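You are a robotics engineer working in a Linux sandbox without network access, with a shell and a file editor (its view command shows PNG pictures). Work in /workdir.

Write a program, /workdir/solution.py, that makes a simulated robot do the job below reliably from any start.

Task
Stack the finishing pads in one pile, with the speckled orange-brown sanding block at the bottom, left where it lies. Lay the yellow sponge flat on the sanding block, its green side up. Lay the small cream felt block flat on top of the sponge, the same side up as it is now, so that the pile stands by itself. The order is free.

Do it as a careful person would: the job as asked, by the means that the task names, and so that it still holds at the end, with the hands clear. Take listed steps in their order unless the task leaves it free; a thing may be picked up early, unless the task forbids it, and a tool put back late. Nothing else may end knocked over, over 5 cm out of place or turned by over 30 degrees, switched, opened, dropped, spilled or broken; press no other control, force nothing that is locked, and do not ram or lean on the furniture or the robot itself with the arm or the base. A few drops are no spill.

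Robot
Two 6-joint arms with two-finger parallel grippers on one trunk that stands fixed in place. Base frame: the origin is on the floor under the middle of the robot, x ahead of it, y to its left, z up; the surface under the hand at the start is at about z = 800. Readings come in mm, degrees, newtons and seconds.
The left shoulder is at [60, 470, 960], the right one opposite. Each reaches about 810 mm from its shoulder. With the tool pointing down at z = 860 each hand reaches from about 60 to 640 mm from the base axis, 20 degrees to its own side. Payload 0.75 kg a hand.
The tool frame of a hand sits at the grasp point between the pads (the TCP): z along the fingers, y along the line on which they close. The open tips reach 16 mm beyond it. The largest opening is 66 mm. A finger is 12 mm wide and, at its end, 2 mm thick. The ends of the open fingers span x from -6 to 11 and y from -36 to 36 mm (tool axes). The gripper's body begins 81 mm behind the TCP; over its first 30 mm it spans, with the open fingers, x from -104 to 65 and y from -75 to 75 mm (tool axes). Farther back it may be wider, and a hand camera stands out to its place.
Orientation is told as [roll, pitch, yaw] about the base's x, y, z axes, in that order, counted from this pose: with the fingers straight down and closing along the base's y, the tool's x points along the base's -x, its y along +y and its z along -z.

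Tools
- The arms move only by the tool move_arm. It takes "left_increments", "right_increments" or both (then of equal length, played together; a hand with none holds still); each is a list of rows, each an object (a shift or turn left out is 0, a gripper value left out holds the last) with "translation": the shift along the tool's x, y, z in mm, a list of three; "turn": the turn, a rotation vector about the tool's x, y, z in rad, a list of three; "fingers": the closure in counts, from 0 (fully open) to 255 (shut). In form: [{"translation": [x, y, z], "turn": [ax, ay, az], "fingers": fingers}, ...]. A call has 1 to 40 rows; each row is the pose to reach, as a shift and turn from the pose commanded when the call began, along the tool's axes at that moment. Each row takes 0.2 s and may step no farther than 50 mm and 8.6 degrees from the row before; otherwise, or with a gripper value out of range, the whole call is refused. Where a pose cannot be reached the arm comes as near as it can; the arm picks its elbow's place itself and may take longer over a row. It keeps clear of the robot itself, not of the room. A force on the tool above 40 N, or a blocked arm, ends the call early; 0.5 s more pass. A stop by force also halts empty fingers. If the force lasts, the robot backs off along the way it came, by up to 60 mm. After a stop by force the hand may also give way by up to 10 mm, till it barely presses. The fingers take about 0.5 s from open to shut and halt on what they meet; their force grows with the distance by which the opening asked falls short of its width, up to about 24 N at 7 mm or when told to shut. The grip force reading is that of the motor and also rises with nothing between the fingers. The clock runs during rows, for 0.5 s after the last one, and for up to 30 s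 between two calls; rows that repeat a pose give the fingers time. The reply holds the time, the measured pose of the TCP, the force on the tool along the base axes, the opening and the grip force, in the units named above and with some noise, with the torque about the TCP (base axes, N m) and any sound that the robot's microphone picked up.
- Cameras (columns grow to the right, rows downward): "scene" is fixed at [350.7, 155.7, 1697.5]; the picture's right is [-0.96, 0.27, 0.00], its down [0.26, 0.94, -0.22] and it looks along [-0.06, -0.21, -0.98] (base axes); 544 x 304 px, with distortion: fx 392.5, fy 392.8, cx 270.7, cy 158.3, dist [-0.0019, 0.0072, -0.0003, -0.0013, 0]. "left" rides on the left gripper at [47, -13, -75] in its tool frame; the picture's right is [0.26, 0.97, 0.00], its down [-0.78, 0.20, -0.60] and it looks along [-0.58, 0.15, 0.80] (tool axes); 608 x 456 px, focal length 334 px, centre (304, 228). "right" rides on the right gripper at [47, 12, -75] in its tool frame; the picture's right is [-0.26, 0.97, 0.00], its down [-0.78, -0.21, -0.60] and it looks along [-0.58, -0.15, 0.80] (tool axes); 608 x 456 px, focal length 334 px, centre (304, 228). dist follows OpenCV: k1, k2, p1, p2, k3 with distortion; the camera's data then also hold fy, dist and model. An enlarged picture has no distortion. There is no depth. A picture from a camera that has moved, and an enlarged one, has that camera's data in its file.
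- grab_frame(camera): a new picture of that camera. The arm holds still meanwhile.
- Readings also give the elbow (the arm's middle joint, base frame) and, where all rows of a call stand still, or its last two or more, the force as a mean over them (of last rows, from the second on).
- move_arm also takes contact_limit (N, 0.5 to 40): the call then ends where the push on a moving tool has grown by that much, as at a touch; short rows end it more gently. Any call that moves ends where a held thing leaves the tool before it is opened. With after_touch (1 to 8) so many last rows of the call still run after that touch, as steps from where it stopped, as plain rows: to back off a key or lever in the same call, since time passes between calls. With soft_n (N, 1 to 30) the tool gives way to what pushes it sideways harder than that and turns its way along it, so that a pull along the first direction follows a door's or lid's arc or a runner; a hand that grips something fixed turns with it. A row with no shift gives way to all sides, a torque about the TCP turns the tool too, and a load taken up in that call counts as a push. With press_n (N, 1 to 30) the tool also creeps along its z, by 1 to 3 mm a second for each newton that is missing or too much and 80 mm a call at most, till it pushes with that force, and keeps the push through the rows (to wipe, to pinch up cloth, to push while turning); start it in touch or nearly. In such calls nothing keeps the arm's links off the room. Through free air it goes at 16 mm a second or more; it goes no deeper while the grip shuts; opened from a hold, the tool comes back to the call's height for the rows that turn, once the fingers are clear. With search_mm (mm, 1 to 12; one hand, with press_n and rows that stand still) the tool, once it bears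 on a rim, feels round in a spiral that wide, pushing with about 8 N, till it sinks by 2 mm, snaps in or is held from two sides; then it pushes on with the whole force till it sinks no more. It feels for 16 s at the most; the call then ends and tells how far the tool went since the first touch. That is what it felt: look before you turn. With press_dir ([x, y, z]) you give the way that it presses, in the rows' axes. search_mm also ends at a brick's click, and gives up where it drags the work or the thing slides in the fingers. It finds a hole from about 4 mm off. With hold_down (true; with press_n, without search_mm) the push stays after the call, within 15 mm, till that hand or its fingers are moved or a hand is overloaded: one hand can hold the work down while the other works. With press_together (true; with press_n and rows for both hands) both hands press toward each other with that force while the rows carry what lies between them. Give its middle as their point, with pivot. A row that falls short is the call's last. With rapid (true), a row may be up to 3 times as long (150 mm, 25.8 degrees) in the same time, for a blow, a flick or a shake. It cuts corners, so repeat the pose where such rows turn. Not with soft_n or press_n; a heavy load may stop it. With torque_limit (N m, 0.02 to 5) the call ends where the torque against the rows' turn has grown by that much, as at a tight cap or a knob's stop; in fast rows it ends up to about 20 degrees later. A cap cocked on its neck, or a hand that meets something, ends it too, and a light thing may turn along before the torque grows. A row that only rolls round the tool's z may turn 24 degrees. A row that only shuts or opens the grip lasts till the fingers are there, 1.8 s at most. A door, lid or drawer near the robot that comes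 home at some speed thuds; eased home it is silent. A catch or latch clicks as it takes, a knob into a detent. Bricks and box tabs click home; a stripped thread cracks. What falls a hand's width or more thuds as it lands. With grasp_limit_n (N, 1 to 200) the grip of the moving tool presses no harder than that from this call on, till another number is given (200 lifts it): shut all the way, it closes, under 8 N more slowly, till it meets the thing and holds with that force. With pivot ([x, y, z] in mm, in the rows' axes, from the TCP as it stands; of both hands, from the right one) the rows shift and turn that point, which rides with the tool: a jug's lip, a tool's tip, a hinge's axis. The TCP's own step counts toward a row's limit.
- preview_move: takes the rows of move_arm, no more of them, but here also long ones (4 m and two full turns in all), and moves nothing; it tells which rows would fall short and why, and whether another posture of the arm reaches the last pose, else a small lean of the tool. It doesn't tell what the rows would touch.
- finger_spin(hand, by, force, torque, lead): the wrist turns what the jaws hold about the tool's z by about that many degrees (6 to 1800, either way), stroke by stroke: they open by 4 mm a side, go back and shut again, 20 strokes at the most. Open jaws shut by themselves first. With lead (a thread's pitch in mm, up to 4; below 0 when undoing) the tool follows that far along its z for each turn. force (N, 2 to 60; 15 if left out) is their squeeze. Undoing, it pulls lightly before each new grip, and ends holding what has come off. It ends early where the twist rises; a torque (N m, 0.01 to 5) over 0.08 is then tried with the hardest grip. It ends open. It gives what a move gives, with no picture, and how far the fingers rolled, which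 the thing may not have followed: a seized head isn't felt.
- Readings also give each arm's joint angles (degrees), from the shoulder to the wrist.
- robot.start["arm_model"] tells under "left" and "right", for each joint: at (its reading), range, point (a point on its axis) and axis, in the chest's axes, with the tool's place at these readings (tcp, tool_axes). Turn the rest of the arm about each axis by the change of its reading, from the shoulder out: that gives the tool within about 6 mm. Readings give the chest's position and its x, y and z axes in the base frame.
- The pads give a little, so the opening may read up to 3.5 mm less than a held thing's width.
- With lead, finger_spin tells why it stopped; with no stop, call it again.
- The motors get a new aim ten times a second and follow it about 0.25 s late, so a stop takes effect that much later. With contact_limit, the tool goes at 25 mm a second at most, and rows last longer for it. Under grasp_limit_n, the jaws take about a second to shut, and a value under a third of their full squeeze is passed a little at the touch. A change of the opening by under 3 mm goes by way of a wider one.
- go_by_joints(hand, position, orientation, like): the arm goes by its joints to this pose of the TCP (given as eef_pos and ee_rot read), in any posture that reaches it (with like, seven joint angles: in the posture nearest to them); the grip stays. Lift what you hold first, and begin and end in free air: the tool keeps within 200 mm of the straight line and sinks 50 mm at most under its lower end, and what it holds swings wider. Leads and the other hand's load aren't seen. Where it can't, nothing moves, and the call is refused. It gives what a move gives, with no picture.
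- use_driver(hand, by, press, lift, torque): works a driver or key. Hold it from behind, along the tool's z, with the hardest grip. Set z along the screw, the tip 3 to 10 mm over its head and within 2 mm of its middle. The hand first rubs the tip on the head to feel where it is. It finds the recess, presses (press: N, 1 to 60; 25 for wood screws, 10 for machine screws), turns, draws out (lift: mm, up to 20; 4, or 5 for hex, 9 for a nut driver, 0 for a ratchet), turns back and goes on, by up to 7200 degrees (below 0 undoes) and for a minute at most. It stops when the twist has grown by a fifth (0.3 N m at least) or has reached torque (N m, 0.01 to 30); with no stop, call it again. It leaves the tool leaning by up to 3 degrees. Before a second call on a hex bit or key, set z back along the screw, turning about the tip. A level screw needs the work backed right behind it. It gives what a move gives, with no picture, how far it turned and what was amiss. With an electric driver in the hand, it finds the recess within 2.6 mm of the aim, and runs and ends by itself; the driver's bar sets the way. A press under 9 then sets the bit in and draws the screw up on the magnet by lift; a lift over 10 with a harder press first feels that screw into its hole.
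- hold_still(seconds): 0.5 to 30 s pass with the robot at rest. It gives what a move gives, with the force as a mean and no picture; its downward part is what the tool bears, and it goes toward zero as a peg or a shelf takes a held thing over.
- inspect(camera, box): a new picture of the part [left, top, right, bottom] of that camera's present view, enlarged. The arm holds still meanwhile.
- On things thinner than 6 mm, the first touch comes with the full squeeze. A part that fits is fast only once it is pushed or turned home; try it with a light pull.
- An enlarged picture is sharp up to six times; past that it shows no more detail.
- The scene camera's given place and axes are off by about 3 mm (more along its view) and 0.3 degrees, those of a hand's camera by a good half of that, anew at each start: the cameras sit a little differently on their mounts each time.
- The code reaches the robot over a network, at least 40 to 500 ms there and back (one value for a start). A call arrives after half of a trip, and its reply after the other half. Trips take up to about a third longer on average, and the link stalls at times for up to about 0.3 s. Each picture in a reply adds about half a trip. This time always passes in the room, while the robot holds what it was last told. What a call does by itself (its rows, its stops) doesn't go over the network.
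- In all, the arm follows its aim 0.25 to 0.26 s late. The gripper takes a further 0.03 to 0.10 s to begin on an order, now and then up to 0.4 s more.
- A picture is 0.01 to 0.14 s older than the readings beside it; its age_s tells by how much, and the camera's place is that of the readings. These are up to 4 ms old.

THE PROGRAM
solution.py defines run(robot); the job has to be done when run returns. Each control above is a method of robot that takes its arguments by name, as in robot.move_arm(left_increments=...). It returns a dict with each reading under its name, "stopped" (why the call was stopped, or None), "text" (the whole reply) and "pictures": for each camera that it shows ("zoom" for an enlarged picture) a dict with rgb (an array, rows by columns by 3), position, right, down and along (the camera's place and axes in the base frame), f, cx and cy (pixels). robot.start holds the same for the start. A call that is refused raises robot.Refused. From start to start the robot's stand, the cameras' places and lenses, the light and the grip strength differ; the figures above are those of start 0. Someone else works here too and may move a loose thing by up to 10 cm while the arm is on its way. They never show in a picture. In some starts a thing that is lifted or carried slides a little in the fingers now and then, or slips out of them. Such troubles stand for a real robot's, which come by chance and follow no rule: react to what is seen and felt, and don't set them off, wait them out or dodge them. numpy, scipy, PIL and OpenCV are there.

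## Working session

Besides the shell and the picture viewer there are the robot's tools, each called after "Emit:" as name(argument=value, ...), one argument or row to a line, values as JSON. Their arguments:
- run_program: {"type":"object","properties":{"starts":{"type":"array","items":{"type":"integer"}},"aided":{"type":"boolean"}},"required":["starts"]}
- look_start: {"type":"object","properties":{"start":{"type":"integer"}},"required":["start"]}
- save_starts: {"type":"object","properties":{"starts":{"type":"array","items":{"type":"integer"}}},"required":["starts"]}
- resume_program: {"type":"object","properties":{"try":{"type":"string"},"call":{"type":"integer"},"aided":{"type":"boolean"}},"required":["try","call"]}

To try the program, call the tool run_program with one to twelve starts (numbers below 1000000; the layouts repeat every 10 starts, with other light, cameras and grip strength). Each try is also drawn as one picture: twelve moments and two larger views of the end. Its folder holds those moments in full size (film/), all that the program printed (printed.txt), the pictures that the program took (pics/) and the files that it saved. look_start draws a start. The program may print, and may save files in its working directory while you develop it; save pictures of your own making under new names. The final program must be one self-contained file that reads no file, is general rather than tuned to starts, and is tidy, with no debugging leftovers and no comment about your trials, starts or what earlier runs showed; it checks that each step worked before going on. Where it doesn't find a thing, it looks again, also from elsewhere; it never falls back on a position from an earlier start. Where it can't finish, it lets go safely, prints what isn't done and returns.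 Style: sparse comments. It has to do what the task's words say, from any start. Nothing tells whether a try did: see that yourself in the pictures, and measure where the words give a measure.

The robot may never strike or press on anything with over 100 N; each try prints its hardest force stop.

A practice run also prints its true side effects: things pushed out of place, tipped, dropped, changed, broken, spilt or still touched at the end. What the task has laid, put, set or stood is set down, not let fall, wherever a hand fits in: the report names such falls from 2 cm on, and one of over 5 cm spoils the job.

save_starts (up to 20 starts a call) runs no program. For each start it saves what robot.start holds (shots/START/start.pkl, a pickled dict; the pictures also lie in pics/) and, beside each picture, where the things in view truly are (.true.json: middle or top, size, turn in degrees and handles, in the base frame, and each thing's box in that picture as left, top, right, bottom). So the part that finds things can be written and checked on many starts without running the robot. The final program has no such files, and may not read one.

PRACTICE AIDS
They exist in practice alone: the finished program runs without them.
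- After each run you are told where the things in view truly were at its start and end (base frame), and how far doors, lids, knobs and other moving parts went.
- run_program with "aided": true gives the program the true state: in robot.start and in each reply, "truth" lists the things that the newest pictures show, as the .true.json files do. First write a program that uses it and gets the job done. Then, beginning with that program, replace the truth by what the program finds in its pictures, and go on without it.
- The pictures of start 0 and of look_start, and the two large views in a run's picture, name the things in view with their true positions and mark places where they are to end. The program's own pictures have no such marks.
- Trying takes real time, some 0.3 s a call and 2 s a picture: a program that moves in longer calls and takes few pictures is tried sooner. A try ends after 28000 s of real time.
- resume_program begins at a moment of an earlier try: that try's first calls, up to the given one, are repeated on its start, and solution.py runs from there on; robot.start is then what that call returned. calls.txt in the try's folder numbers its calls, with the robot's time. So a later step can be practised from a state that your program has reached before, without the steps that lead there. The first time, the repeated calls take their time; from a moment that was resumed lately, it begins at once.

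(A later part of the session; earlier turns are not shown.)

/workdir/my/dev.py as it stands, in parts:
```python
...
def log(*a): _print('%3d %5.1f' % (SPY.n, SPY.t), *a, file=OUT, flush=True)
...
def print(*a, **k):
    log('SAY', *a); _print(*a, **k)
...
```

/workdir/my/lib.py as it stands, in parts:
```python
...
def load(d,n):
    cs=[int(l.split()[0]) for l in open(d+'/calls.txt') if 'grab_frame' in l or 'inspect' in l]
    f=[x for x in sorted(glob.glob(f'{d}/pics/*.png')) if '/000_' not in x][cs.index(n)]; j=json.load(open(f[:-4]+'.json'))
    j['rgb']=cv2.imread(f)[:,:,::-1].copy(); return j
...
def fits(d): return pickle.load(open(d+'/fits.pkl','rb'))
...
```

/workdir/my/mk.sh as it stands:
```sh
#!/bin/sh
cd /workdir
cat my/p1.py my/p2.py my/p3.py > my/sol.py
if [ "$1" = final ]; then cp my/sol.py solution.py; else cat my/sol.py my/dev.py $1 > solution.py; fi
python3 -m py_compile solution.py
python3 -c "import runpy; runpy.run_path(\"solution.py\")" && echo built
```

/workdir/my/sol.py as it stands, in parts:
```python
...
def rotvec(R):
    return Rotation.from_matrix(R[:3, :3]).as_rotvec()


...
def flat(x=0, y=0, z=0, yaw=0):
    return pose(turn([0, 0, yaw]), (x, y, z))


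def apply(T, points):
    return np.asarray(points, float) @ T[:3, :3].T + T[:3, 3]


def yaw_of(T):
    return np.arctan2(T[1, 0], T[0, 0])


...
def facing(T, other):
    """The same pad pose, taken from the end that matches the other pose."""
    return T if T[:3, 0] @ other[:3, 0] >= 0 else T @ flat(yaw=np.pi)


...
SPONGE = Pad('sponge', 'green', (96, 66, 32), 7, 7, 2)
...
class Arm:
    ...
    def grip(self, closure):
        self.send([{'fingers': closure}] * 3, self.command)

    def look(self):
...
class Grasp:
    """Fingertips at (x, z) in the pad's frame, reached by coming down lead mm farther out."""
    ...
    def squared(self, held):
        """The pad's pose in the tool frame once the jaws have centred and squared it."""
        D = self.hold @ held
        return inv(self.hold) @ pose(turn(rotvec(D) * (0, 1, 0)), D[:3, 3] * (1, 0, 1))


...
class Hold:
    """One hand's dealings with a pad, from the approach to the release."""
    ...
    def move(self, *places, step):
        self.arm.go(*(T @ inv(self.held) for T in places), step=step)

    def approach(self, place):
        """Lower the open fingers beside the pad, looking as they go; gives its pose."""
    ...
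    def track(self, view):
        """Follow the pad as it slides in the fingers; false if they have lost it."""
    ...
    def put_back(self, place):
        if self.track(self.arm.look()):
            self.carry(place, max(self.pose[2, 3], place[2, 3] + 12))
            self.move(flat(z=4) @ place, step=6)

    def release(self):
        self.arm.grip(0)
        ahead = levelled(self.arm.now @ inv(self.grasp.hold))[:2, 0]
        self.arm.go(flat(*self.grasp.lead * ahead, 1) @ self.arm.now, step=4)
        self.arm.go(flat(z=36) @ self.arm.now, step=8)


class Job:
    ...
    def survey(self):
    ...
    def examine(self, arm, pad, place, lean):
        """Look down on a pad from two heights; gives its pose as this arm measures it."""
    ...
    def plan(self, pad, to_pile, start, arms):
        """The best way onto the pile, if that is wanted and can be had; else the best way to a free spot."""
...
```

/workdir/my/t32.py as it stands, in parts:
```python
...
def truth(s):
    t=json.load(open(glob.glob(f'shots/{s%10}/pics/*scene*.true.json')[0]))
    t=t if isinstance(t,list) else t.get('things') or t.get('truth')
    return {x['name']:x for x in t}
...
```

Emit:
run_program(
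  starts=[0,1,2,3,5,16,18],
  aided=true,
)

```text
start 0: the program ran to its end; ended at 139 s after 87 calls; force stops 0; side effects: none; picture: runs/023_start0/film.png
truly, at the start (base frame, mm): sponge middle [435.0, -180.0, 816.0]; sanding block middle [435.0, 0.0, 815.0], turned -90.0 degrees; hard felt polishing block middle [435.0, 180.0, 811.0], turned -90.0 degrees; left long clamp screw handle middle [651.0, 232.0, 852.0], turned to 0.0 degrees (shut -3888.0, open 216.0); right long clamp screw handle middle [656.0, -77.0, 852.0], turned to -0.0 degrees (shut -3024.0, open 1080.0); left long clamp clutch tab middle [689.0, 267.0, 853.0], turned to -0.0 degrees (shut 0.0, open 9.0); pine scrap middle [590.0, -280.0, 809.0], turned -20.0 degrees; battery pack middle [525.0, -406.0, 826.0], turned -90.0 degrees; left long clamp sliding jaw middle [704.0, 284.0, 853.0], slid to 876.5 (shut 68.0, open 1000.0)
truly, at the end (base frame, mm): sponge middle [438.0, -2.0, 846.0]; sanding block middle [435.0, 0.0, 815.0], turned -90.0 degrees; hard felt polishing block middle [439.0, -2.0, 873.0], turned -91.0 degrees; battery pack middle [525.0, -406.0, 826.0], turned -90.0 degrees; pine scrap middle [590.0, -280.0, 809.0], turned -20.0 degrees; driver trigger middle [624.0, -422.0, 826.0], slid to -0.0 (shut 0.0, open 8.0); cordless driver middle [618.0, -410.0, 826.0], turned -90.0 degrees; left long clamp screw handle middle [651.0, 232.0, 852.0], turned to 0.0 degrees (shut -3888.0, open 216.0); pine block with screws middle [555.0, -650.0, 819.0], turned -90.0 degrees; driver chuck middle [665.0, -491.0, 826.0], turned to 0.0 degrees (shut 0.0, open 360.0)
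truly, parts that move: left long clamp screw handle turns from -3888 (shut) to 216 (open) degrees: 0 at the start, 0 to 0 on the way, 0 at the end; right long clamp screw handle turns from -3024 (shut) to 1080 (open) degrees: -0 at the start, -0 to -0 on the way, -0 at the end; left long clamp clutch tab turns from 0 (shut) to 9 (open) degrees: -0 at the start, -0 to -0 on the way, -0 at the end; left long clamp sliding jaw slides from 68 (shut) to 1000 (open) mm: 876.5 at the start, 876.5 to 876.5 on the way, 876.5 at the end; driver trigger slides from 0 (shut) to 8 (open) mm: -0 at the start, -0 to -0 on the way, -0 at the end; driver chuck turns from 0 (shut) to 360 (open) degrees: 0 at the start, 0 to 0 on the way, 0 at the end; right long clamp clutch tab turns from 0 (shut) to 9 (open) degrees: -0 at the start, -0 to -0 on the way, -0 at the end; right long clamp sliding jaw slides from 68 (shut) to 1000 (open) mm: 871.4 at the start, 871.4 to 871.4 on the way, 871.4 at the end
fault drop sponge 0.86
Trying again: injected drop.
The pile stands.

start 1: the program ran to its end; ended at 190 s after 111 calls; force stops 0; side effects: none; picture: runs/023_start1/film.png
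truly, at the start (base frame, mm): sponge middle [485.0, -230.0, 816.0]; sanding block middle [485.0, -50.0, 815.0], turned -90.0 degrees; hard felt polishing block middle [485.0, 130.0, 811.0], turned -90.0 degrees; battery pack middle [575.0, -456.0, 826.0], turned -90.0 degrees; pine scrap middle [640.0, -330.0, 809.0], turned -20.0 degrees; left long clamp screw handle middle [701.0, 182.0, 852.0], turned to 0.0 degrees (shut -3888.0, open 216.0); right long clamp screw handle middle [706.0, -127.0, 852.0], turned to -0.0 degrees (shut -3024.0, open 1080.0); left long clamp clutch tab middle [739.0, 217.0, 853.0], turned to -0.0 degrees (shut 0.0, open 9.0)
truly, at the end (base frame, mm): sponge middle [487.0, -49.0, 846.0]; sanding block middle [485.0, -50.0, 815.0], turned -90.0 degrees; hard felt polishing block middle [486.0, -47.0, 873.0], turned -83.0 degrees; battery pack middle [575.0, -456.0, 826.0], turned -90.0 degrees; pine scrap middle [640.0, -330.0, 809.0], turned -20.0 degrees
truly, parts that move: left long clamp screw handle turns from -3888 (shut) to 216 (open) degrees: 0 at the start, 0 to 0 on the way, 0 at the end; right long clamp screw handle turns from -3024 (shut) to 1080 (open) degrees: -0 at the start, -0 to -0 on the way, -0 at the end; left long clamp clutch tab turns from 0 (shut) to 9 (open) degrees: -0 at the start, -0 to -0 on the way, -0 at the end; driver trigger slides from 0 (shut) to 8 (open) mm: -0 at the start, -0 to -0 on the way, -0 at the end; right long clamp clutch tab turns from 0 (shut) to 9 (open) degrees: -0 at the start, -0 to -0 on the way, -0 at the end; right long clamp sliding jaw slides from 68 (shut) to 1000 (open) mm: 871.4 at the start, 871.4 to 871.4 on the way, 871.4 at the end; right long clamp swivel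 pad slides from -21 (shut) to 8 (open) mm: -0 at the start, -0 to -0 on the way, -0 at the end; left long clamp sliding jaw slides from 68 (shut) to 1000 (open) mm: 876.5 at the start, 876.5 to 876.5 on the way, 876.5 at the end
fault drop sponge 0.62
Trying again: injected drop.
The pile stands.

start 2: the program ran to its end; ended at 115 s after 71 calls; force stops 0; side effects: none; picture: runs/023_start2/film.png
truly, at the start (base frame, mm): sponge middle [435.0, -230.0, 816.0]; sanding block middle [435.0, -50.0, 815.0], turned -90.0 degrees; hard felt polishing block middle [435.0, 130.0, 811.0], turned -90.0 degrees; battery pack middle [525.0, -456.0, 826.0], turned -90.0 degrees; pine scrap middle [590.0, -330.0, 809.0], turned -20.0 degrees; cordless driver middle [618.0, -460.0, 826.0], turned -90.0 degrees; driver trigger middle [624.0, -472.0, 826.0], slid to -0.0 (shut 0.0, open 8.0); right long clamp screw handle middle [656.0, -127.0, 852.0], turned to -0.0 degrees (shut -3024.0, open 1080.0); right long clamp clutch tab middle [700.0, -177.0, 853.0], turned to -0.0 degrees (shut 0.0, open 9.0); right long clamp sliding jaw middle [715.0, -192.0, 853.0], slid to 871.4 (shut 68.0, open 1000.0); left long clamp screw handle middle [651.0, 182.0, 852.0], turned to 0.0 degrees (shut -3888.0, open 216.0); near cross clamp sliding jaw middle [779.0, -228.0, 837.0], slid to 458.2 (shut 68.0, open 1000.0); left long clamp clutch tab middle [689.0, 217.0, 853.0], turned to -0.0 degrees (shut 0.0, open 9.0); near cross clamp clutch tab middle [795.0, -243.0, 837.0], turned to -0.0 degrees (shut 0.0, open 9.0); right long clamp swivel pad middle [762.0, -135.0, 852.0], slid to -0.0 (shut -21.0, open 8.0); left long clamp sliding jaw middle [704.0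, 234.0, 853.0], slid to 876.5 (shut 68.0, open 1000.0)
truly, at the end (base frame, mm): sponge middle [435.0, -51.0, 846.0]; sanding block middle [435.0, -50.0, 815.0], turned -90.0 degrees; hard felt polishing block middle [436.0, -48.0, 873.0], turned -90.0 degrees; pine scrap middle [590.0, -330.0, 809.0], turned -20.0 degrees; left long clamp screw handle middle [651.0, 182.0, 852.0], turned to 0.0 degrees (shut -3888.0, open 216.0)
truly, parts that move: driver trigger slides from 0 (shut) to 8 (open) mm: -0 at the start, -0 to -0 on the way, -0 at the end; right long clamp screw handle turns from -3024 (shut) to 1080 (open) degrees: -0 at the start, -0 to -0 on the way, -0 at the end; right long clamp clutch tab turns from 0 (shut) to 9 (open) degrees: -0 at the start, -0 to -0 on the way, -0 at the end; right long clamp sliding jaw slides from 68 (shut) to 1000 (open) mm: 871.4 at the start, 871.4 to 871.4 on the way, 871.4 at the end; left long clamp screw handle turns from -3888 (shut) to 216 (open) degrees: 0 at the start, 0 to 0 on the way, 0 at the end; near cross clamp sliding jaw slides from 68 (shut) to 1000 (open) mm: 458.2 at the start, 458.2 to 458.2 on the way, 458.2 at the end; left long clamp clutch tab turns from 0 (shut) to 9 (open) degrees: -0 at the start, -0 to -0 on the way, -0 at the end; near cross clamp clutch tab turns from 0 (shut) to 9 (open) degrees: -0 at the start, -0 to -0 on the way, -0 at the end
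fault blind felt block 0
The pile stands.

start 3: the program ran to its end; ended at 325 s after 164 calls; force stops 0; side effects: none; picture: runs/023_start3/film.png
truly, at the start (base frame, mm): sponge middle [435.0, -180.0, 816.0]; sanding block middle [435.0, 0.0, 815.0], turned -90.0 degrees; hard felt polishing block middle [435.0, 180.0, 811.0], turned -90.0 degrees; left long clamp screw handle middle [651.0, 232.0, 852.0], turned to 0.0 degrees (shut -3888.0, open 216.0); pine scrap middle [590.0, -280.0, 809.0], turned -20.0 degrees; battery pack middle [525.0, -406.0, 826.0], turned -90.0 degrees; right long clamp screw handle middle [656.0, -77.0, 852.0], turned to -0.0 degrees (shut -3024.0, open 1080.0); left long clamp clutch tab middle [689.0, 267.0, 853.0], turned to -0.0 degrees (shut 0.0, open 9.0); right long clamp clutch tab middle [700.0, -127.0, 853.0], turned to -0.0 degrees (shut 0.0, open 9.0); left long clamp sliding jaw middle [704.0, 284.0, 853.0], slid to 876.5 (shut 68.0, open 1000.0); right long clamp sliding jaw middle [715.0, -142.0, 853.0], slid to 871.4 (shut 68.0, open 1000.0)
truly, at the end (base frame, mm): sponge middle [436.0, 0.0, 846.0]; sanding block middle [435.0, 0.0, 815.0], turned -90.0 degrees; hard felt polishing block middle [433.0, 0.0, 873.0], turned -90.0 degrees; battery pack middle [525.0, -406.0, 826.0], turned -90.0 degrees; pine scrap middle [590.0, -280.0, 809.0], turned -20.0 degrees; driver trigger middle [624.0, -422.0, 826.0], slid to -0.0 (shut 0.0, open 8.0); cordless driver middle [618.0, -410.0, 826.0], turned -90.0 degrees; pine block with screws middle [555.0, -650.0, 819.0], turned -90.0 degrees; driver chuck middle [665.0, -491.0, 826.0], turned to 0.0 degrees (shut 0.0, open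 360.0)
truly, parts that move: left long clamp screw handle turns from -3888 (shut) to 216 (open) degrees: 0 at the start, 0 to 0 on the way, 0 at the end; right long clamp screw handle turns from -3024 (shut) to 1080 (open) degrees: -0 at the start, -0 to -0 on the way, -0 at the end; left long clamp clutch tab turns from 0 (shut) to 9 (open) degrees: -0 at the start, -0 to -0 on the way, -0 at the end; right long clamp clutch tab turns from 0 (shut) to 9 (open) degrees: -0 at the start, -0 to -0 on the way, -0 at the end; left long clamp sliding jaw slides from 68 (shut) to 1000 (open) mm: 876.5 at the start, 876.5 to 876.5 on the way, 876.5 at the end; right long clamp sliding jaw slides from 68 (shut) to 1000 (open) mm: 871.4 at the start, 871.4 to 871.4 on the way, 871.4 at the end; driver trigger slides from 0 (shut) to 8 (open) mm: -0 at the start, -0 to -0 on the way, -0 at the end; driver chuck turns from 0 (shut) to 360 (open) degrees: 0 at the start, 0 to 0 on the way, 0 at the end
fault move felt block (0, 95, 0)
Trying again: the sponge slips in the fingers.
Trying again: the sponge slips in the fingers.
Trying again: the sponge slips in the fingers.
Trying again: the felt block has been moved.
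The pile stands.

start 5: the program ran to its end; ended at 151 s after 88 calls; force stops 0; side effects: none; picture: runs/023_start5/film.png
truly, at the start (base frame, mm): sponge middle [435.0, -230.0, 816.0]; sanding block middle [435.0, -50.0, 815.0], turned -90.0 degrees; hard felt polishing block middle [435.0, 130.0, 811.0], turned -90.0 degrees; battery pack middle [525.0, -456.0, 826.0], turned -90.0 degrees; pine scrap middle [590.0, -330.0, 809.0], turned -20.0 degrees; left long clamp screw handle middle [651.0, 182.0, 852.0], turned to 0.0 degrees (shut -3888.0, open 216.0); right long clamp screw handle middle [656.0, -127.0, 852.0], turned to -0.0 degrees (shut -3024.0, open 1080.0); cordless driver middle [618.0, -460.0, 826.0], turned -90.0 degrees; driver trigger middle [625.0, -472.0, 826.0], slid to -0.0 (shut 0.0, open 8.0); right long clamp clutch tab middle [700.0, -177.0, 853.0], turned to -0.0 degrees (shut 0.0, open 9.0); left long clamp clutch tab middle [689.0, 217.0, 853.0], turned to -0.0 degrees (shut 0.0, open 9.0); right long clamp sliding jaw middle [715.0, -191.0, 853.0], slid to 871.4 (shut 68.0, open 1000.0); left long clamp sliding jaw middle [704.0, 234.0, 853.0], slid to 876.5 (shut 68.0, open 1000.0); left long clamp swivel pad middle [758.0, 176.0, 852.0], slid to 0.0 (shut -27.0, open 2.0); driver chuck middle [665.0, -540.0, 826.0], turned to 0.0 degrees (shut 0.0, open 360.0)
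truly, at the end (base frame, mm): sponge middle [436.0, -49.0, 846.0]; sanding block middle [435.0, -50.0, 815.0], turned -90.0 degrees; hard felt polishing block middle [437.0, -47.0, 873.0], turned -90.0 degrees; battery pack middle [525.0, -456.0, 826.0], turned -90.0 degrees; pine scrap middle [590.0, -330.0, 809.0], turned -20.0 degrees; driver trigger middle [625.0, -472.0, 826.0], slid to -0.0 (shut 0.0, open 8.0); cordless driver middle [618.0, -460.0, 826.0], turned -90.0 degrees; left long clamp screw handle middle [651.0, 182.0, 852.0], turned to 0.0 degrees (shut -3888.0, open 216.0)
truly, parts that move: left long clamp screw handle turns from -3888 (shut) to 216 (open) degrees: 0 at the start, 0 to 0 on the way, 0 at the end; right long clamp screw handle turns from -3024 (shut) to 1080 (open) degrees: -0 at the start, -0 to -0 on the way, -0 at the end; driver trigger slides from 0 (shut) to 8 (open) mm: -0 at the start, -0 to -0 on the way, -0 at the end; right long clamp clutch tab turns from 0 (shut) to 9 (open) degrees: -0 at the start, -0 to -0 on the way, -0 at the end; left long clamp clutch tab turns from 0 (shut) to 9 (open) degrees: -0 at the start, -0 to -0 on the way, -0 at the end; right long clamp sliding jaw slides from 68 (shut) to 1000 (open) mm: 871.4 at the start, 871.4 to 871.4 on the way, 871.4 at the end; left long clamp sliding jaw slides from 68 (shut) to 1000 (open) mm: 876.5 at the start, 876.5 to 876.5 on the way, 876.5 at the end; left long clamp swivel pad slides from -27 (shut) to 2 (open) mm: 0 at the start, 0 to 0 on the way, 0 at the end
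fault move sponge (40, -60, 40)
Trying again: the sponge has been moved.
The pile stands.

start 16: the program ran to its end; ended at 142 s after 87 calls; force stops 0; side effects: none; picture: runs/023_start16/film.png
truly, at the start (base frame, mm): sponge middle [435.0, -180.0, 816.0]; sanding block middle [435.0, 0.0, 815.0], turned -90.0 degrees; hard felt polishing block middle [435.0, 180.0, 811.0], turned -90.0 degrees; left long clamp screw handle middle [651.0, 232.0, 852.0], turned to 0.0 degrees (shut -3888.0, open 216.0); right long clamp screw handle middle [656.0, -77.0, 852.0], turned to -0.0 degrees (shut -3024.0, open 1080.0); left long clamp clutch tab middle [689.0, 267.0, 853.0], turned to -0.0 degrees (shut 0.0, open 9.0); right long clamp clutch tab middle [700.0, -127.0, 853.0], turned to -0.0 degrees (shut 0.0, open 9.0); left long clamp sliding jaw middle [704.0, 284.0, 853.0], slid to 876.5 (shut 68.0, open 1000.0)
truly, at the end (base frame, mm): sponge middle [436.0, 1.0, 846.0]; sanding block middle [435.0, 0.0, 815.0], turned -90.0 degrees; hard felt polishing block middle [435.0, 5.0, 873.0], turned -90.0 degrees; battery pack middle [525.0, -406.0, 826.0], turned -90.0 degrees; pine scrap middle [590.0, -280.0, 809.0], turned -20.0 degrees; driver trigger middle [624.0, -422.0, 826.0], slid to -0.0 (shut 0.0, open 8.0); cordless driver middle [618.0, -410.0, 826.0], turned -90.0 degrees; left long clamp screw handle middle [651.0, 232.0, 852.0], turned to 0.0 degrees (shut -3888.0, open 216.0); pine block with screws middle [555.0, -650.0, 819.0], turned -90.0 degrees; driver chuck middle [665.0, -491.0, 826.0], turned to 0.0 degrees (shut 0.0, open 360.0)
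truly, parts that move: left long clamp screw handle turns from -3888 (shut) to 216 (open) degrees: 0 at the start, 0 to 0 on the way, 0 at the end; right long clamp screw handle turns from -3024 (shut) to 1080 (open) degrees: -0 at the start, -0 to -0 on the way, -0 at the end; left long clamp clutch tab turns from 0 (shut) to 9 (open) degrees: -0 at the start, -0 to -0 on the way, -0 at the end; right long clamp clutch tab turns from 0 (shut) to 9 (open) degrees: -0 at the start, -0 to -0 on the way, -0 at the end; left long clamp sliding jaw slides from 68 (shut) to 1000 (open) mm: 876.5 at the start, 876.5 to 876.5 on the way, 876.5 at the end; driver trigger slides from 0 (shut) to 8 (open) mm: -0 at the start, -0 to -0 on the way, -0 at the end; driver chuck turns from 0 (shut) to 360 (open) degrees: 0 at the start, 0 to 0 on the way, 0 at the end; right long clamp sliding jaw slides from 68 (shut) to 1000 (open) mm: 871.4 at the start, 871.4 to 871.4 on the way, 871.4 at the end
fault drop sponge 0.72
Trying again: injected drop.
The pile stands.

start 18: the program ran to its end; ended at 286 s after 128 calls; force stops 0; side effects: felt pad tipped; felt pad was dropped, not set down; picture: runs/023_start18/film.png
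truly, at the start (base frame, mm): sponge middle [435.0, -230.0, 816.0]; sanding block middle [435.0, -50.0, 815.0], turned -90.0 degrees; hard felt polishing block middle [435.0, 130.0, 811.0], turned -90.0 degrees; battery pack middle [525.0, -456.0, 826.0], turned -90.0 degrees; pine scrap middle [590.0, -330.0, 809.0], turned -20.0 degrees; right long clamp screw handle middle [656.0, -127.0, 852.0], turned to -0.0 degrees (shut -3024.0, open 1080.0); right long clamp clutch tab middle [700.0, -177.0, 853.0], turned to -0.0 degrees (shut 0.0, open 9.0); cordless driver middle [618.0, -460.0, 826.0], turned -90.0 degrees; driver trigger middle [624.0, -472.0, 826.0], slid to -0.0 (shut 0.0, open 8.0); right long clamp sliding jaw middle [715.0, -192.0, 853.0], slid to 871.4 (shut 68.0, open 1000.0); left long clamp screw handle middle [651.0, 182.0, 852.0], turned to 0.0 degrees (shut -3888.0, open 216.0)
truly, at the end (base frame, mm): sponge middle [437.0, -52.0, 846.0]; sanding block middle [435.0, -50.0, 815.0], turned -90.0 degrees; hard felt polishing block middle [438.0, 24.0, 835.0], turned -90.0 degrees; battery pack middle [525.0, -456.0, 826.0], turned -90.0 degrees; pine scrap middle [590.0, -330.0, 809.0], turned -20.0 degrees; cordless driver middle [618.0, -460.0, 826.0], turned -90.0 degrees; left long clamp screw handle middle [651.0, 182.0, 852.0], turned to 0.0 degrees (shut -3888.0, open 216.0)
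truly, parts that move: right long clamp screw handle turns from -3024 (shut) to 1080 (open) degrees: -0 at the start, -0 to -0 on the way, -0 at the end; right long clamp clutch tab turns from 0 (shut) to 9 (open) degrees: -0 at the start, -0 to -0 on the way, -0 at the end; driver trigger slides from 0 (shut) to 8 (open) mm: -0 at the start, -0 to -0 on the way, -0 at the end; right long clamp sliding jaw slides from 68 (shut) to 1000 (open) mm: 871.4 at the start, 871.4 to 871.4 on the way, 871.4 at the end; left long clamp screw handle turns from -3888 (shut) to 216 (open) degrees: 0 at the start, 0 to 0 on the way, 0 at the end; right long clamp swivel pad slides from -21 (shut) to 8 (open) mm: -0 at the start, -0 to -0 on the way, -0 at the end; left long clamp clutch tab turns from 0 (shut) to 9 (open) degrees: -0 at the start, -0 to -0 on the way, -0 at the end; left long clamp sliding jaw slides from 68 (shut) to 1000 (open) mm: 876.5 at the start, 876.5 to 876.5 on the way, 876.5 at the end
fault drop felt block 0.62
Trying again: injected drop.
Trying again: the felt block is not under the fingers.
Trying again: the felt block is not under the fingers.
Trying again: the felt block is not under the fingers.
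Trying again: the felt block is not under the fingers.
Not done: the felt block is not known to lie on the sponge.
```

```bash
cd /workdir && cat > my/exp1.py <<'EOF'


VARIANTS = [(50, -9, 38), (50, -9, 55), (46, -9, 38), (46, -9, 55), (50, -9, 80), (42, -9, 45), (50, -9, 28), (46, -9, 80)] * 2
def stack(self):
    self.survey(); home = self.places[SPONGE].copy()
    arm, grasp, source, target, _ = self.plan(SPONGE, True, home, self.arms)
    for x, z, closure in VARIANTS:
        try:
            g = Grasp(grasp.lean, x, z, 66 - x, closure)
            place = self.examine(arm, SPONGE, source, g.lean)
            hold = Hold(arm, SPONGE, g); place = hold.approach(place)
            t0 = np.array(SPY.truth['sponge']['centre'])
            try:
                hold.move(place, step=3); t1 = np.array(SPY.truth['sponge']['centre'])
                hold.held = grasped = g.squared(inv(arm.now) @ place)
                arm.grip(closure); w, f = arm.width, SPY.last[arm.hand + '_grip_force']
                hold.move(flat(z=22) @ hold.pose, step=8); ok = hold.track(arm.look()); D = inv(grasped) @ hold.held
                tip = apply(inv(hold.held), (-1.2, 0, 15.5))
                hold.move(flat(0, 40, 20) @ hold.pose, hold.pose, step=15); ok2 = hold.track(arm.look()); D2 = inv(grasped) @ hold.held
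                log('EXP', (x, z, closure), 'push', t1 - t0, 'w %.1f f %.1f' % (w, f), ok, 'd', D[:3, 3], 'pitch %.1f' % np.degrees(rotvec(D))[1], 'tip', tip[[0, 2]], '| then', ok2, 'dz %.1f pitch %.1f' % (D2[2, 3], np.degrees(rotvec(D2))[1]), 'z', SPY.truth['sponge']['centre'][2])
                hold.put_back(flat(*(home[:2, 3] + (place - source)[:2, 3] * 0), 0) @ flat(z=place[2, 3], yaw=yaw_of(source)))
            finally:
                hold.release()
        except Stopped as why:
            log('EXP', (x, z, closure), 'stopped', why); self.survey(); source = facing(self.places[SPONGE], source)
Job.stack = stack
EOF
my/mk.sh my/exp1.py
```

```text
built
```

Emit:
run_program(
  starts=[3,9],
  aided=true,
)

```text
start 3: the program ran to its end; ended at 546 s after 311 calls; force stops 0; side effects: none; picture: runs/024_start3/film.png
truly, at the start (base frame, mm): sponge middle [435.0, -180.0, 816.0]; sanding block middle [435.0, 0.0, 815.0], turned -90.0 degrees; hard felt polishing block middle [435.0, 180.0, 811.0], turned -90.0 degrees; left long clamp screw handle middle [651.0, 232.0, 852.0], turned to 0.0 degrees (shut -3888.0, open 216.0); pine scrap middle [590.0, -280.0, 809.0], turned -20.0 degrees; battery pack middle [525.0, -406.0, 826.0], turned -90.0 degrees; right long clamp screw handle middle [656.0, -77.0, 852.0], turned to -0.0 degrees (shut -3024.0, open 1080.0); left long clamp clutch tab middle [689.0, 267.0, 853.0], turned to -0.0 degrees (shut 0.0, open 9.0); right long clamp clutch tab middle [700.0, -127.0, 853.0], turned to -0.0 degrees (shut 0.0, open 9.0); left long clamp sliding jaw middle [704.0, 284.0, 853.0], slid to 876.5 (shut 68.0, open 1000.0); right long clamp sliding jaw middle [715.0, -142.0, 853.0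], slid to 871.4 (shut 68.0, open 1000.0)
truly, at the end (base frame, mm): sponge middle [426.0, -187.0, 816.0]; sanding block middle [435.0, 0.0, 815.0], turned -90.0 degrees; hard felt polishing block middle [435.0, 180.0, 811.0], turned -90.0 degrees; battery pack middle [525.0, -406.0, 826.0], turned -90.0 degrees; pine scrap middle [590.0, -280.0, 809.0], turned -20.0 degrees; driver trigger middle [624.0, -422.0, 826.0], slid to -0.0 (shut 0.0, open 8.0); cordless driver middle [618.0, -410.0, 826.0], turned -90.0 degrees; left long clamp screw handle middle [651.0, 232.0, 852.0], turned to 0.0 degrees (shut -3888.0, open 216.0); pine block with screws middle [555.0, -650.0, 819.0], turned -90.0 degrees; left long clamp clutch tab middle [689.0, 267.0, 853.0], turned to -0.0 degrees (shut 0.0, open 9.0); driver chuck middle [665.0, -491.0, 826.0], turned to 0.0 degrees (shut 0.0, open 360.0)
truly, parts that move: left long clamp screw handle turns from -3888 (shut) to 216 (open) degrees: 0 at the start, 0 to 0 on the way, 0 at the end; right long clamp screw handle turns from -3024 (shut) to 1080 (open) degrees: -0 at the start, -0 to -0 on the way, -0 at the end; left long clamp clutch tab turns from 0 (shut) to 9 (open) degrees: -0 at the start, -0 to -0 on the way, -0 at the end; right long clamp clutch tab turns from 0 (shut) to 9 (open) degrees: -0 at the start, -0 to -0 on the way, -0 at the end; left long clamp sliding jaw slides from 68 (shut) to 1000 (open) mm: 876.5 at the start, 876.5 to 876.5 on the way, 876.5 at the end; right long clamp sliding jaw slides from 68 (shut) to 1000 (open) mm: 871.4 at the start, 871.4 to 871.4 on the way, 871.4 at the end; driver trigger slides from 0 (shut) to 8 (open) mm: -0 at the start, -0 to -0 on the way, -0 at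 the end; driver chuck turns from 0 (shut) to 360 (open) degrees: 0 at the start, 0 to 0 on the way, 0 at the end
Not done: the sponge is not known to lie on the sanding block.
Not done: the felt block is not known to lie on the sponge.

start 9: the program ran to its end; ended at 418 s after 297 calls; force stops 0; side effects: none; picture: runs/024_start9/film.png
truly, at the start (base frame, mm): sponge middle [435.0, -180.0, 816.0]; sanding block middle [435.0, 0.0, 815.0], turned -90.0 degrees; hard felt polishing block middle [435.0, 180.0, 811.0], turned -90.0 degrees; battery pack middle [525.0, -406.0, 826.0], turned -90.0 degrees; pine scrap middle [590.0, -280.0, 809.0], turned -20.0 degrees; right long clamp screw handle middle [656.0, -77.0, 852.0], turned to -0.0 degrees (shut -3024.0, open 1080.0); cordless driver middle [618.0, -410.0, 826.0], turned -90.0 degrees; driver trigger middle [624.0, -422.0, 826.0], slid to -0.0 (shut 0.0, open 8.0); right long clamp clutch tab middle [700.0, -127.0, 853.0], turned to -0.0 degrees (shut 0.0, open 9.0); right long clamp sliding jaw middle [715.0, -142.0, 853.0], slid to 871.4 (shut 68.0, open 1000.0)
truly, at the end (base frame, mm): sponge middle [421.0, -190.0, 816.0]; sanding block middle [435.0, 0.0, 815.0], turned -90.0 degrees; hard felt polishing block middle [435.0, 180.0, 811.0], turned -90.0 degrees; right long clamp screw handle middle [656.0, -77.0, 852.0], turned to -0.0 degrees (shut -3024.0, open 1080.0); pine scrap middle [590.0, -280.0, 809.0], turned -20.0 degrees; right long clamp sliding jaw middle [715.0, -142.0, 853.0], slid to 871.4 (shut 68.0, open 1000.0); battery pack middle [525.0, -406.0, 826.0], turned -90.0 degrees; right long clamp swivel pad middle [762.0, -85.0, 852.0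], slid to -0.0 (shut -21.0, open 8.0); cordless driver middle [618.0, -410.0, 826.0], turned -90.0 degrees; driver trigger middle [624.0, -422.0, 826.0], slid to -0.0 (shut 0.0, open 8.0); near cross clamp middle [799.0, -225.0, 837.0], turned -90.0 degrees; corner block middle [834.0, -72.0, 838.0], turned 0.0 degrees; left long clamp screw handle middle [651.0, 232.0, 852.0], turned to 0.0 degrees (shut -3888.0, open 216.0); left long clamp clutch tab middle [689.0, 267.0, 853.0], turned to -0.0 degrees (shut 0.0, open 9.0)
truly, parts that move: right long clamp screw handle turns from -3024 (shut) to 1080 (open) degrees: -0 at the start, -0 to -0 on the way, -0 at the end; driver trigger slides from 0 (shut) to 8 (open) mm: -0 at the start, -0 to -0 on the way, -0 at the end; right long clamp clutch tab turns from 0 (shut) to 9 (open) degrees: -0 at the start, -0 to -0 on the way, -0 at the end; right long clamp sliding jaw slides from 68 (shut) to 1000 (open) mm: 871.4 at the start, 871.4 to 871.4 on the way, 871.4 at the end; left long clamp screw handle turns from -3888 (shut) to 216 (open) degrees: 0 at the start, 0 to 0 on the way, 0 at the end; left long clamp clutch tab turns from 0 (shut) to 9 (open) degrees: -0 at the start, -0 to -0 on the way, -0 at the end; right long clamp swivel pad slides from -21 (shut) to 8 (open) mm: -0 at the start, -0 to -0 on the way, -0 at the end; near cross clamp sliding jaw slides from 68 (shut) to 1000 (open) mm: 458.2 at the start, 458.2 to 458.2 on the way, 458.2 at the end
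Stopped: the right arm fell short.
Not done: the sponge is not known to lie on the sanding block.
Not done: the felt block is not known to lie on the sponge.
```

```bash
cd /workdir && for s in 3 9; do echo == $s; grep EXP runs/024_start$s/out.txt | cut -c10-190 | sort -s -k2,4; done
```

```text
== 3
 EXP (42, -9, 45) push [ 1. -5.  0.] w 54.7 f 2.1 True d [-5.3 -0.7 -2. ] pitch 0.4 tip [48.2 -6.7] | then True dz -2.1 pitch 1.0 z 839.0
 EXP (42, -9, 45) push [ 2. -4.  0.] w 54.5 f 1.7 True d [-5.   0.  -0.3] pitch 1.2 tip [48. -7.] | then True dz -0.3 pitch 1.3 z 837.0
 EXP (46, -9, 38) push [0. 0. 0.] w 56.3 f 1.1 True d [-0.1  0.4 -0.9] pitch 0.6 tip [46.4 -7.1] | then True dz -8.7 pitch -10.1 z 829.0
 EXP (46, -9, 38) push [ 1. -3.  0.] w 56.5 f 0.9 True d [-2.9 -0.3 -0.3] pitch 0.0 tip [48.4 -9. ] | then True dz -0.3 pitch -0.0 z 839.0
 EXP (46, -9, 55) push [0. 0. 0.] w 50.6 f 3.5 True d [-0.9  0.7 -2.2] pitch 2.5 tip [47.5 -4.8] | then True dz -2.6 pitch 3.9 z 838.0
 EXP (46, -9, 55) push [ 1. -3.  0.] w 51.9 f 1.9 True d [-3.8  0.3 -1.1] pitch 2.0 tip [50.6 -6.2] | then True dz -1.1 pitch 2.9 z 837.0
 EXP (46, -9, 80) stopped stopped in row 3 (right hand): the held thing left the tool; the commanded pose is now the measured one
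 EXP (46, -9, 80) stopped stopped in row 2 (right hand): the held thing left the tool; the commanded pose is now the measured one
 EXP (50, -9, 28) push [0. 0. 0.] w 58.4 f 0.9 True d [ 0.1  0.3 -2.4] pitch -3.5 tip [50.8 -9.6] | then True dz -2.5 pitch -4.0 z 834.0
 EXP (50, -9, 28) push [0. 0. 0.] w 58.5 f 0.4 True d [ 0.7  0.6 -2.5] pitch -3.9 tip [ 47.8 -11. ] | then True dz -2.6 pitch -4.3 z 834.0
 EXP (50, -9, 38) push [0. 0. 0.] w 56.5 f 1.8 True d [-0.1  0.4 -0.5] pitch 0.6 tip [49.4 -7.6] | then True dz -0.5 pitch 0.7 z 838.0
 EXP (50, -9, 38) push [0. 0. 0.] w 59.0 f 0.0 True d [ -0.3   0.7 -12.3] pitch -16.1 tip [ 50.2 -10.2] | then True dz -12.9 pitch -13.6 z 826.0
 EXP (50, -9, 55) push [0. 0. 0.] w 50.7 f 2.6 True d [-0.6  0.6 -2.1] pitch 1.3 tip [51.8 -4.5] | then True dz -2.9 pitch 2.5 z 836.0
 EXP (50, -9, 55) push [0. 0. 0.] w 50.6 f 2.4 True d [-1.   0.7 -2. ] pitch 1.3 tip [51.6 -5.6] | then True dz -1.5 pitch 0.1 z 838.0
 EXP (50, -9, 80) stopped stopped in row 2 (right hand): the held thing left the tool; the commanded pose is now the measured one
 EXP (50, -9, 80) push [0. 0. 0.] w 46.1 f 3.6 True d [-1.7  0.8 -2.5] pitch 1.2 tip [51.3 -4.5] | then True dz -2.8 pitch 2.6 z 838.0
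== 9
 EXP (42, -9, 45) push [-6. -8.  0.] w 54.5 f 1.4 False d [ 0.  0. -0.] pitch -0.0 tip [ 40.9 -11.3] | then False dz -0.0 pitch -0.0 z 838.0
 EXP (42, -9, 45) push [0. 0. 0.] w 53.0 f 3.0 True d [-0.6  0.6 -2.5] pitch 3.1 tip [43.  -4.5] | then True dz -4.2 pitch -5.3 z 833.0
 EXP (46, -9, 38) push [-2. -9.  0.] w 56.1 f 0.6 True d [ 1.5  1.8 -2.3] pitch -2.7 tip [44.5 -8.4] | then False dz -2.3 pitch -2.7 z 835.0
 EXP (46, -9, 38) push [ 0. -1.  0.] w 56.7 f 1.3 True d [-1.6  0.3 -0.8] pitch -0.2 tip [ 46.8 -10.6] | then True dz -0.8 pitch -0.1 z 837.0
 EXP (46, -9, 55) push [-1. -1.  0.] w 50.4 f 3.3 True d [-2.3  0.8 -0.9] pitch 1.3 tip [48.4 -9.3] | then True dz -1.9 pitch 3.0 z 836.0
 EXP (46, -9, 55) stopped stopped in row 2 (right hand): the held thing left the tool; the commanded pose is now the measured one
 EXP (46, -9, 80) stopped stopped in row 2 (right hand): the held thing left the tool; the commanded pose is now the measured one
 EXP (46, -9, 80) stopped the right arm fell short
 EXP (50, -9, 28) push [0. 0. 0.] w 58.9 f 0.4 True d [-0.9  0.2 -3.3] pitch -4.9 tip [ 51.5 -10.9] | then True dz -3.5 pitch -5.5 z 832.0
 EXP (50, -9, 28) push [0. 0. 0.] w 58.8 f 0.5 True d [-0.7  0.5 -3.9] pitch -6.1 tip [ 51.6 -11.9] | then True dz -3.9 pitch -6.4 z 832.0
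 EXP (50, -9, 38) push [ 0. -1.  0.] w 55.9 f 1.4 True d [-1.4  0.4 -0.6] pitch -0.2 tip [ 51.7 -10.4] | then True dz -0.6 pitch -0.2 z 838.0
 EXP (50, -9, 38) push [0. 0. 0.] w 56.2 f 1.3 True d [-0.7  0.2 -0.5] pitch 0.3 tip [50.5 -9.6] | then True dz -0.5 pitch 0.3 z 836.0
 EXP (50, -9, 55) push [0. 0. 0.] w 49.3 f 3.1 True d [-1.7  0.5 -1.7] pitch 1.6 tip [51.6 -7.7] | then True dz -0.9 pitch 0.9 z 838.0
 EXP (50, -9, 55) push [0. 0. 0.] w 49.5 f 3.6 True d [-1.   0.7 -1.8] pitch 1.7 tip [50.6 -7.9] | then True dz -1.8 pitch 0.6 z 835.0
 EXP (50, -9, 80) stopped stopped in row 2 (right hand): the held thing left the tool; the commanded pose is now the measured one
 EXP (50, -9, 80) stopped stopped in row 2 (right hand): the held thing left the tool; the commanded pose is now the measured one
```

```bash
cd /workdir && grep -n "EXP (50, -9, 38)" runs/024_start3/out.txt | cut -c1-120; N=$(grep "EXP (50, -9, 38).*f 0.0" runs/024_start3/out.txt | awk '{print $1}'); awk -v n=$N '$1>=n-9 && $1<=n' runs/024_start3/calls.txt; echo; for d in runs/023_start3 runs/022_start3 runs/019_start120 runs/018_start9 runs/018_start5 runs/019_start110 runs/019_start111 runs/019_start112 runs/019_start113 runs/019_start114; do python3 - $d <<'EOF'
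import sys,pickle,numpy as np,cv2
d=sys.argv[1]; F=pickle.load(open(d+'/fits.pkl','rb')); T={int(l.split()[0]):float(l.split()[1]) for l in open(d+'/calls.txt')}
for i,f in enumerate(F):
    if f['who']=='track' and f['pad']=='green' and F[i-1]['who']=='approach':
        D=np.linalg.inv(f['guess'])@f['pose']; n=f['n']
        print(d,n,'grip took %.1f'%(T[n-2]-T[n-3]),'lift %.1f'%(T[n-1]-T[n-2]),'pitch %.1f'%np.degrees(cv2.Rodrigues(D[:3,:3].copy())[0][1,0]))
EOF
done
```

```text
17: 17  36.4 EXP (50, -9, 38) push [0. 0. 0.] w 56.5 f 1.8 True d [-0.1  0.4 -0.5] pitch 0.6 tip [49.4 -7.6] | then True
167:169 305.7 EXP (50, -9, 38) push [0. 0. 0.] w 59.0 f 0.0 True d [ -0.3   0.7 -12.3] pitch -16.1 tip [ 50.2 -10.2] | t
160 291.8 s move_arm
161 292.2 s grab_frame
162 294.5 s move_arm
163 294.9 s grab_frame
164 297.7 s move_arm
165 300.1 s move_arm
166 302.5 s move_arm
167 302.9 s grab_frame
168 305.7 s move_arm
169 306.1 s grab_frame

runs/023_start3 19 grip took 2.3 lift 2.4 pitch -14.3
runs/023_start3 44 grip took 2.5 lift 2.4 pitch -14.5
runs/023_start3 69 grip took 2.4 lift 2.5 pitch -16.5
runs/023_start3 94 grip took 1.7 lift 1.9 pitch 0.0
runs/022_start3 64 grip took 2.2 lift 2.5 pitch -14.3
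runs/022_start3 112 grip took 1.7 lift 2.4 pitch -12.8
runs/022_start3 160 grip took 1.5 lift 1.9 pitch -0.0
runs/019_start120 19 grip took 1.6 lift 1.8 pitch -10.6
runs/019_start120 44 grip took 1.7 lift 1.8 pitch 0.0
runs/018_start9 19 grip took 1.2 lift 1.6 pitch -0.9
runs/018_start9 50 grip took 2.0 lift 2.1 pitch -19.6
runs/018_start9 79 grip took 2.1 lift 1.6 pitch -4.5
runs/018_start9 105 grip took 2.1 lift 1.5 pitch -0.9
runs/018_start5 15 grip took 1.4 lift 2.1 pitch -1.0
runs/018_start5 40 grip took 2.1 lift 1.6 pitch -1.6
runs/019_start110 19 grip took 1.5 lift 1.8 pitch -3.2
runs/019_start111 19 grip took 1.5 lift 1.7 pitch -0.4
runs/019_start112 19 grip took 1.2 lift 1.6 pitch -0.7
runs/019_start113 19 grip took 1.2 lift 1.7 pitch -0.3
runs/019_start114 19 grip took 1.5 lift 1.7 pitch -0.4
```

```bash
cd /workdir && cat > solution.py <<'EOF'
def run(robot):
    last = [robot.start['t']]
    def say(tag, r):
        print('%-22s dt %.1f w %.1f f %.1f z %.1f' % (tag, r['t'] - last[0], r['right_width'], r['right_grip_force'], r['right_eef_pos'][2]), r['stopped'] or ''); last[0] = r['t']
    say('start', robot.start)
    mv = lambda rows: robot.move_arm(right_increments=rows)
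    still = {'translation': [0, 0, 0]}
    for closure, n in ((38, 3), (38, 3), (38, 1), (38, 1), (48, 3), (48, 1)):
        say('grip %d x%d' % (closure, n), mv([{'fingers': closure}] * n))
        say('  hold', robot.hold_still(seconds=.6))
        say('  still row', mv([still]))
        say('  still 4 rows', mv([still] * 4))
        say('  hold', robot.hold_still(seconds=.6))
        say('  open', mv([{'fingers': 0}] * 3))
EOF
```

```text
(no output)
```

Emit:
resume_program(
  try="024_start3",
  call=164,
  aided=true,
)

```text
start 3: the program ran to its end; ended at 357 s after 36 calls; force stops 0; side effects: none; picture: runs/025_start3/film.png
truly, at the start (base frame, mm): sponge middle [435.0, -180.0, 816.0]; sanding block middle [435.0, 0.0, 815.0], turned -90.0 degrees; hard felt polishing block middle [435.0, 180.0, 811.0], turned -90.0 degrees; left long clamp screw handle middle [651.0, 232.0, 852.0], turned to 0.0 degrees (shut -3888.0, open 216.0); pine scrap middle [590.0, -280.0, 809.0], turned -20.0 degrees; battery pack middle [525.0, -406.0, 826.0], turned -90.0 degrees; right long clamp screw handle middle [656.0, -77.0, 852.0], turned to -0.0 degrees (shut -3024.0, open 1080.0); left long clamp clutch tab middle [689.0, 267.0, 853.0], turned to -0.0 degrees (shut 0.0, open 9.0); right long clamp clutch tab middle [700.0, -127.0, 853.0], turned to -0.0 degrees (shut 0.0, open 9.0); left long clamp sliding jaw middle [704.0, 284.0, 853.0], slid to 876.5 (shut 68.0, open 1000.0); right long clamp sliding jaw middle [715.0, -142.0, 853.0], slid to 871.4 (shut 68.0, open 1000.0)
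truly, at the end (base frame, mm): sponge middle [433.0, -183.0, 816.0]; sanding block middle [435.0, 0.0, 815.0], turned -90.0 degrees; hard felt polishing block middle [435.0, 180.0, 811.0], turned -90.0 degrees; pine scrap middle [590.0, -280.0, 809.0], turned -20.0 degrees; right long clamp screw handle middle [656.0, -77.0, 852.0], turned to -0.0 degrees (shut -3024.0, open 1080.0); right long clamp clutch tab middle [700.0, -127.0, 853.0], turned to -0.0 degrees (shut 0.0, open 9.0); right long clamp sliding jaw middle [715.0, -142.0, 853.0], slid to 871.4 (shut 68.0, open 1000.0); battery pack middle [525.0, -406.0, 826.0], turned -90.0 degrees; cordless driver middle [618.0, -410.0, 826.0], turned -90.0 degrees; right long clamp swivel pad middle [762.0, -85.0, 852.0], slid to -0.0 (shut -21.0, open 8.0); driver trigger middle [624.0, -422.0, 826.0], slid to -0.0 (shut 0.0, open 8.0); near cross clamp sliding jaw middle [779.0, -178.0, 837.0], slid to 458.2 (shut 68.0, open 1000.0); near cross clamp middle [799.0, -225.0, 837.0], turned -90.0 degrees; near cross clamp clutch tab middle [795.0, -193.0, 837.0], turned to -0.0 degrees (shut 0.0, open 9.0); corner block middle [834.0, -72.0, 838.0], turned 0.0 degrees; near cross clamp swivel pad middle [836.0, -136.0, 837.0], slid to 0.0 (shut -15.0, open 14.0)
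truly, parts that move: left long clamp screw handle turns from -3888 (shut) to 216 (open) degrees: 0 at the start, 0 to 0 on the way, 0 at the end; right long clamp screw handle turns from -3024 (shut) to 1080 (open) degrees: -0 at the start, -0 to -0 on the way, -0 at the end; left long clamp clutch tab turns from 0 (shut) to 9 (open) degrees: -0 at the start, -0 to -0 on the way, -0 at the end; right long clamp clutch tab turns from 0 (shut) to 9 (open) degrees: -0 at the start, -0 to -0 on the way, -0 at the end; left long clamp sliding jaw slides from 68 (shut) to 1000 (open) mm: 876.5 at the start, 876.5 to 876.5 on the way, 876.5 at the end; right long clamp sliding jaw slides from 68 (shut) to 1000 (open) mm: 871.4 at the start, 871.4 to 871.4 on the way, 871.4 at the end; driver trigger slides from 0 (shut) to 8 (open) mm: -0 at the start, -0 to -0 on the way, -0 at the end; driver chuck turns from 0 (shut) to 360 (open) degrees: 0 at the start, 0 to 0 on the way, 0 at the end
start                  dt 0.0 w 65.3 f 0.0 z 820.0 
grip 38 x3             dt 2.4 w 58.9 f 0.4 z 820.5 
  hold                 dt 1.5 w 54.2 f 0.9 z 820.6 
  still row            dt 1.9 w 53.9 f 1.2 z 820.7 
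  still 4 rows         dt 2.3 w 54.4 f 1.8 z 821.4 
  hold                 dt 1.5 w 54.3 f 1.5 z 821.2 
  open                 dt 1.5 w 65.9 f 0.1 z 821.3 
grip 38 x3             dt 1.7 w 56.1 f 1.0 z 822.3 
  hold                 dt 1.5 w 56.1 f 1.1 z 822.5 
  still row            dt 1.1 w 56.1 f 1.2 z 822.7 
  still 4 rows         dt 1.7 w 56.1 f 0.9 z 823.1 
  hold                 dt 1.5 w 56.1 f 1.4 z 823.4 
  open                 dt 1.7 w 65.7 f 0.0 z 823.1 
grip 38 x1             dt 1.3 w 56.4 f 1.3 z 823.4 
  hold                 dt 1.5 w 56.4 f 0.4 z 823.6 
  still row            dt 1.1 w 56.4 f 0.7 z 823.8 
  still 4 rows         dt 1.7 w 56.4 f 0.8 z 824.5 
  hold                 dt 1.5 w 56.4 f 0.9 z 824.7 
  open                 dt 1.7 w 65.8 f 0.0 z 824.8 
grip 38 x1             dt 1.8 w 55.9 f 1.2 z 825.1 
  hold                 dt 1.5 w 55.9 f 1.8 z 825.1 
  still row            dt 1.1 w 55.9 f 1.0 z 825.2 
  still 4 rows         dt 1.7 w 55.9 f 1.2 z 825.3 
  hold                 dt 1.5 w 55.9 f 1.0 z 825.4 
  open                 dt 1.8 w 66.1 f 0.1 z 825.4 
grip 48 x3             dt 2.4 w 57.4 f 0.3 z 825.7 
  hold                 dt 1.5 w 52.5 f 1.5 z 826.2 
  still row            dt 1.6 w 54.1 f 1.5 z 826.1 
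  still 4 rows         dt 1.7 w 54.1 f 1.6 z 826.2 
  hold                 dt 1.5 w 54.1 f 1.8 z 826.5 
  open                 dt 1.5 w 65.9 f 0.0 z 826.5 
grip 48 x1             dt 2.3 w 51.4 f 1.5 z 827.0 
  hold                 dt 1.5 w 55.3 f 0.0 z 827.0 
  still row            dt 1.6 w 57.0 f 0.7 z 827.2 
  still 4 rows         dt 2.2 w 51.7 f 1.8 z 827.5 
  hold                 dt 1.5 w 52.0 f 1.4 z 827.7 
  open                 dt 1.5 w 65.8 f 0.1 z 827.7
```

```bash
cd /workdir && cat > solution.py <<'EOF'
def run(robot):
    last = [robot.start['t']]
    def say(r):
        s = '%.1fs %.1f/%.1f%s |' % (r['t'] - last[0], r['right_width'], r['right_grip_force'], ' STOP' if r['stopped'] else ''); last[0] = r['t']; return s
    mv = lambda rows, **k: robot.move_arm(right_increments=rows, **k)
    still = {'translation': [0, 0, 0]}
    def trial(tag, rows, **k):
        out = [say(mv(rows, **k))]
        out += [say(mv([still])) for _ in range(7)]
        print(tag, *out); say(mv([{'fingers': 0}] * 3))
    for closure in (38, 38, 38, 38, 48, 48):
        trial('c%d' % closure, [{'fingers': closure}])
    trial('ramp', [{'fingers': c} for c in (14, 26, 38)])
    for n in (1, 1.5, 2, 2.5):
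        trial('lim%.1f' % n, [{'fingers': 255}], grasp_limit_n=n)
EOF
```

```text
(no output)
```

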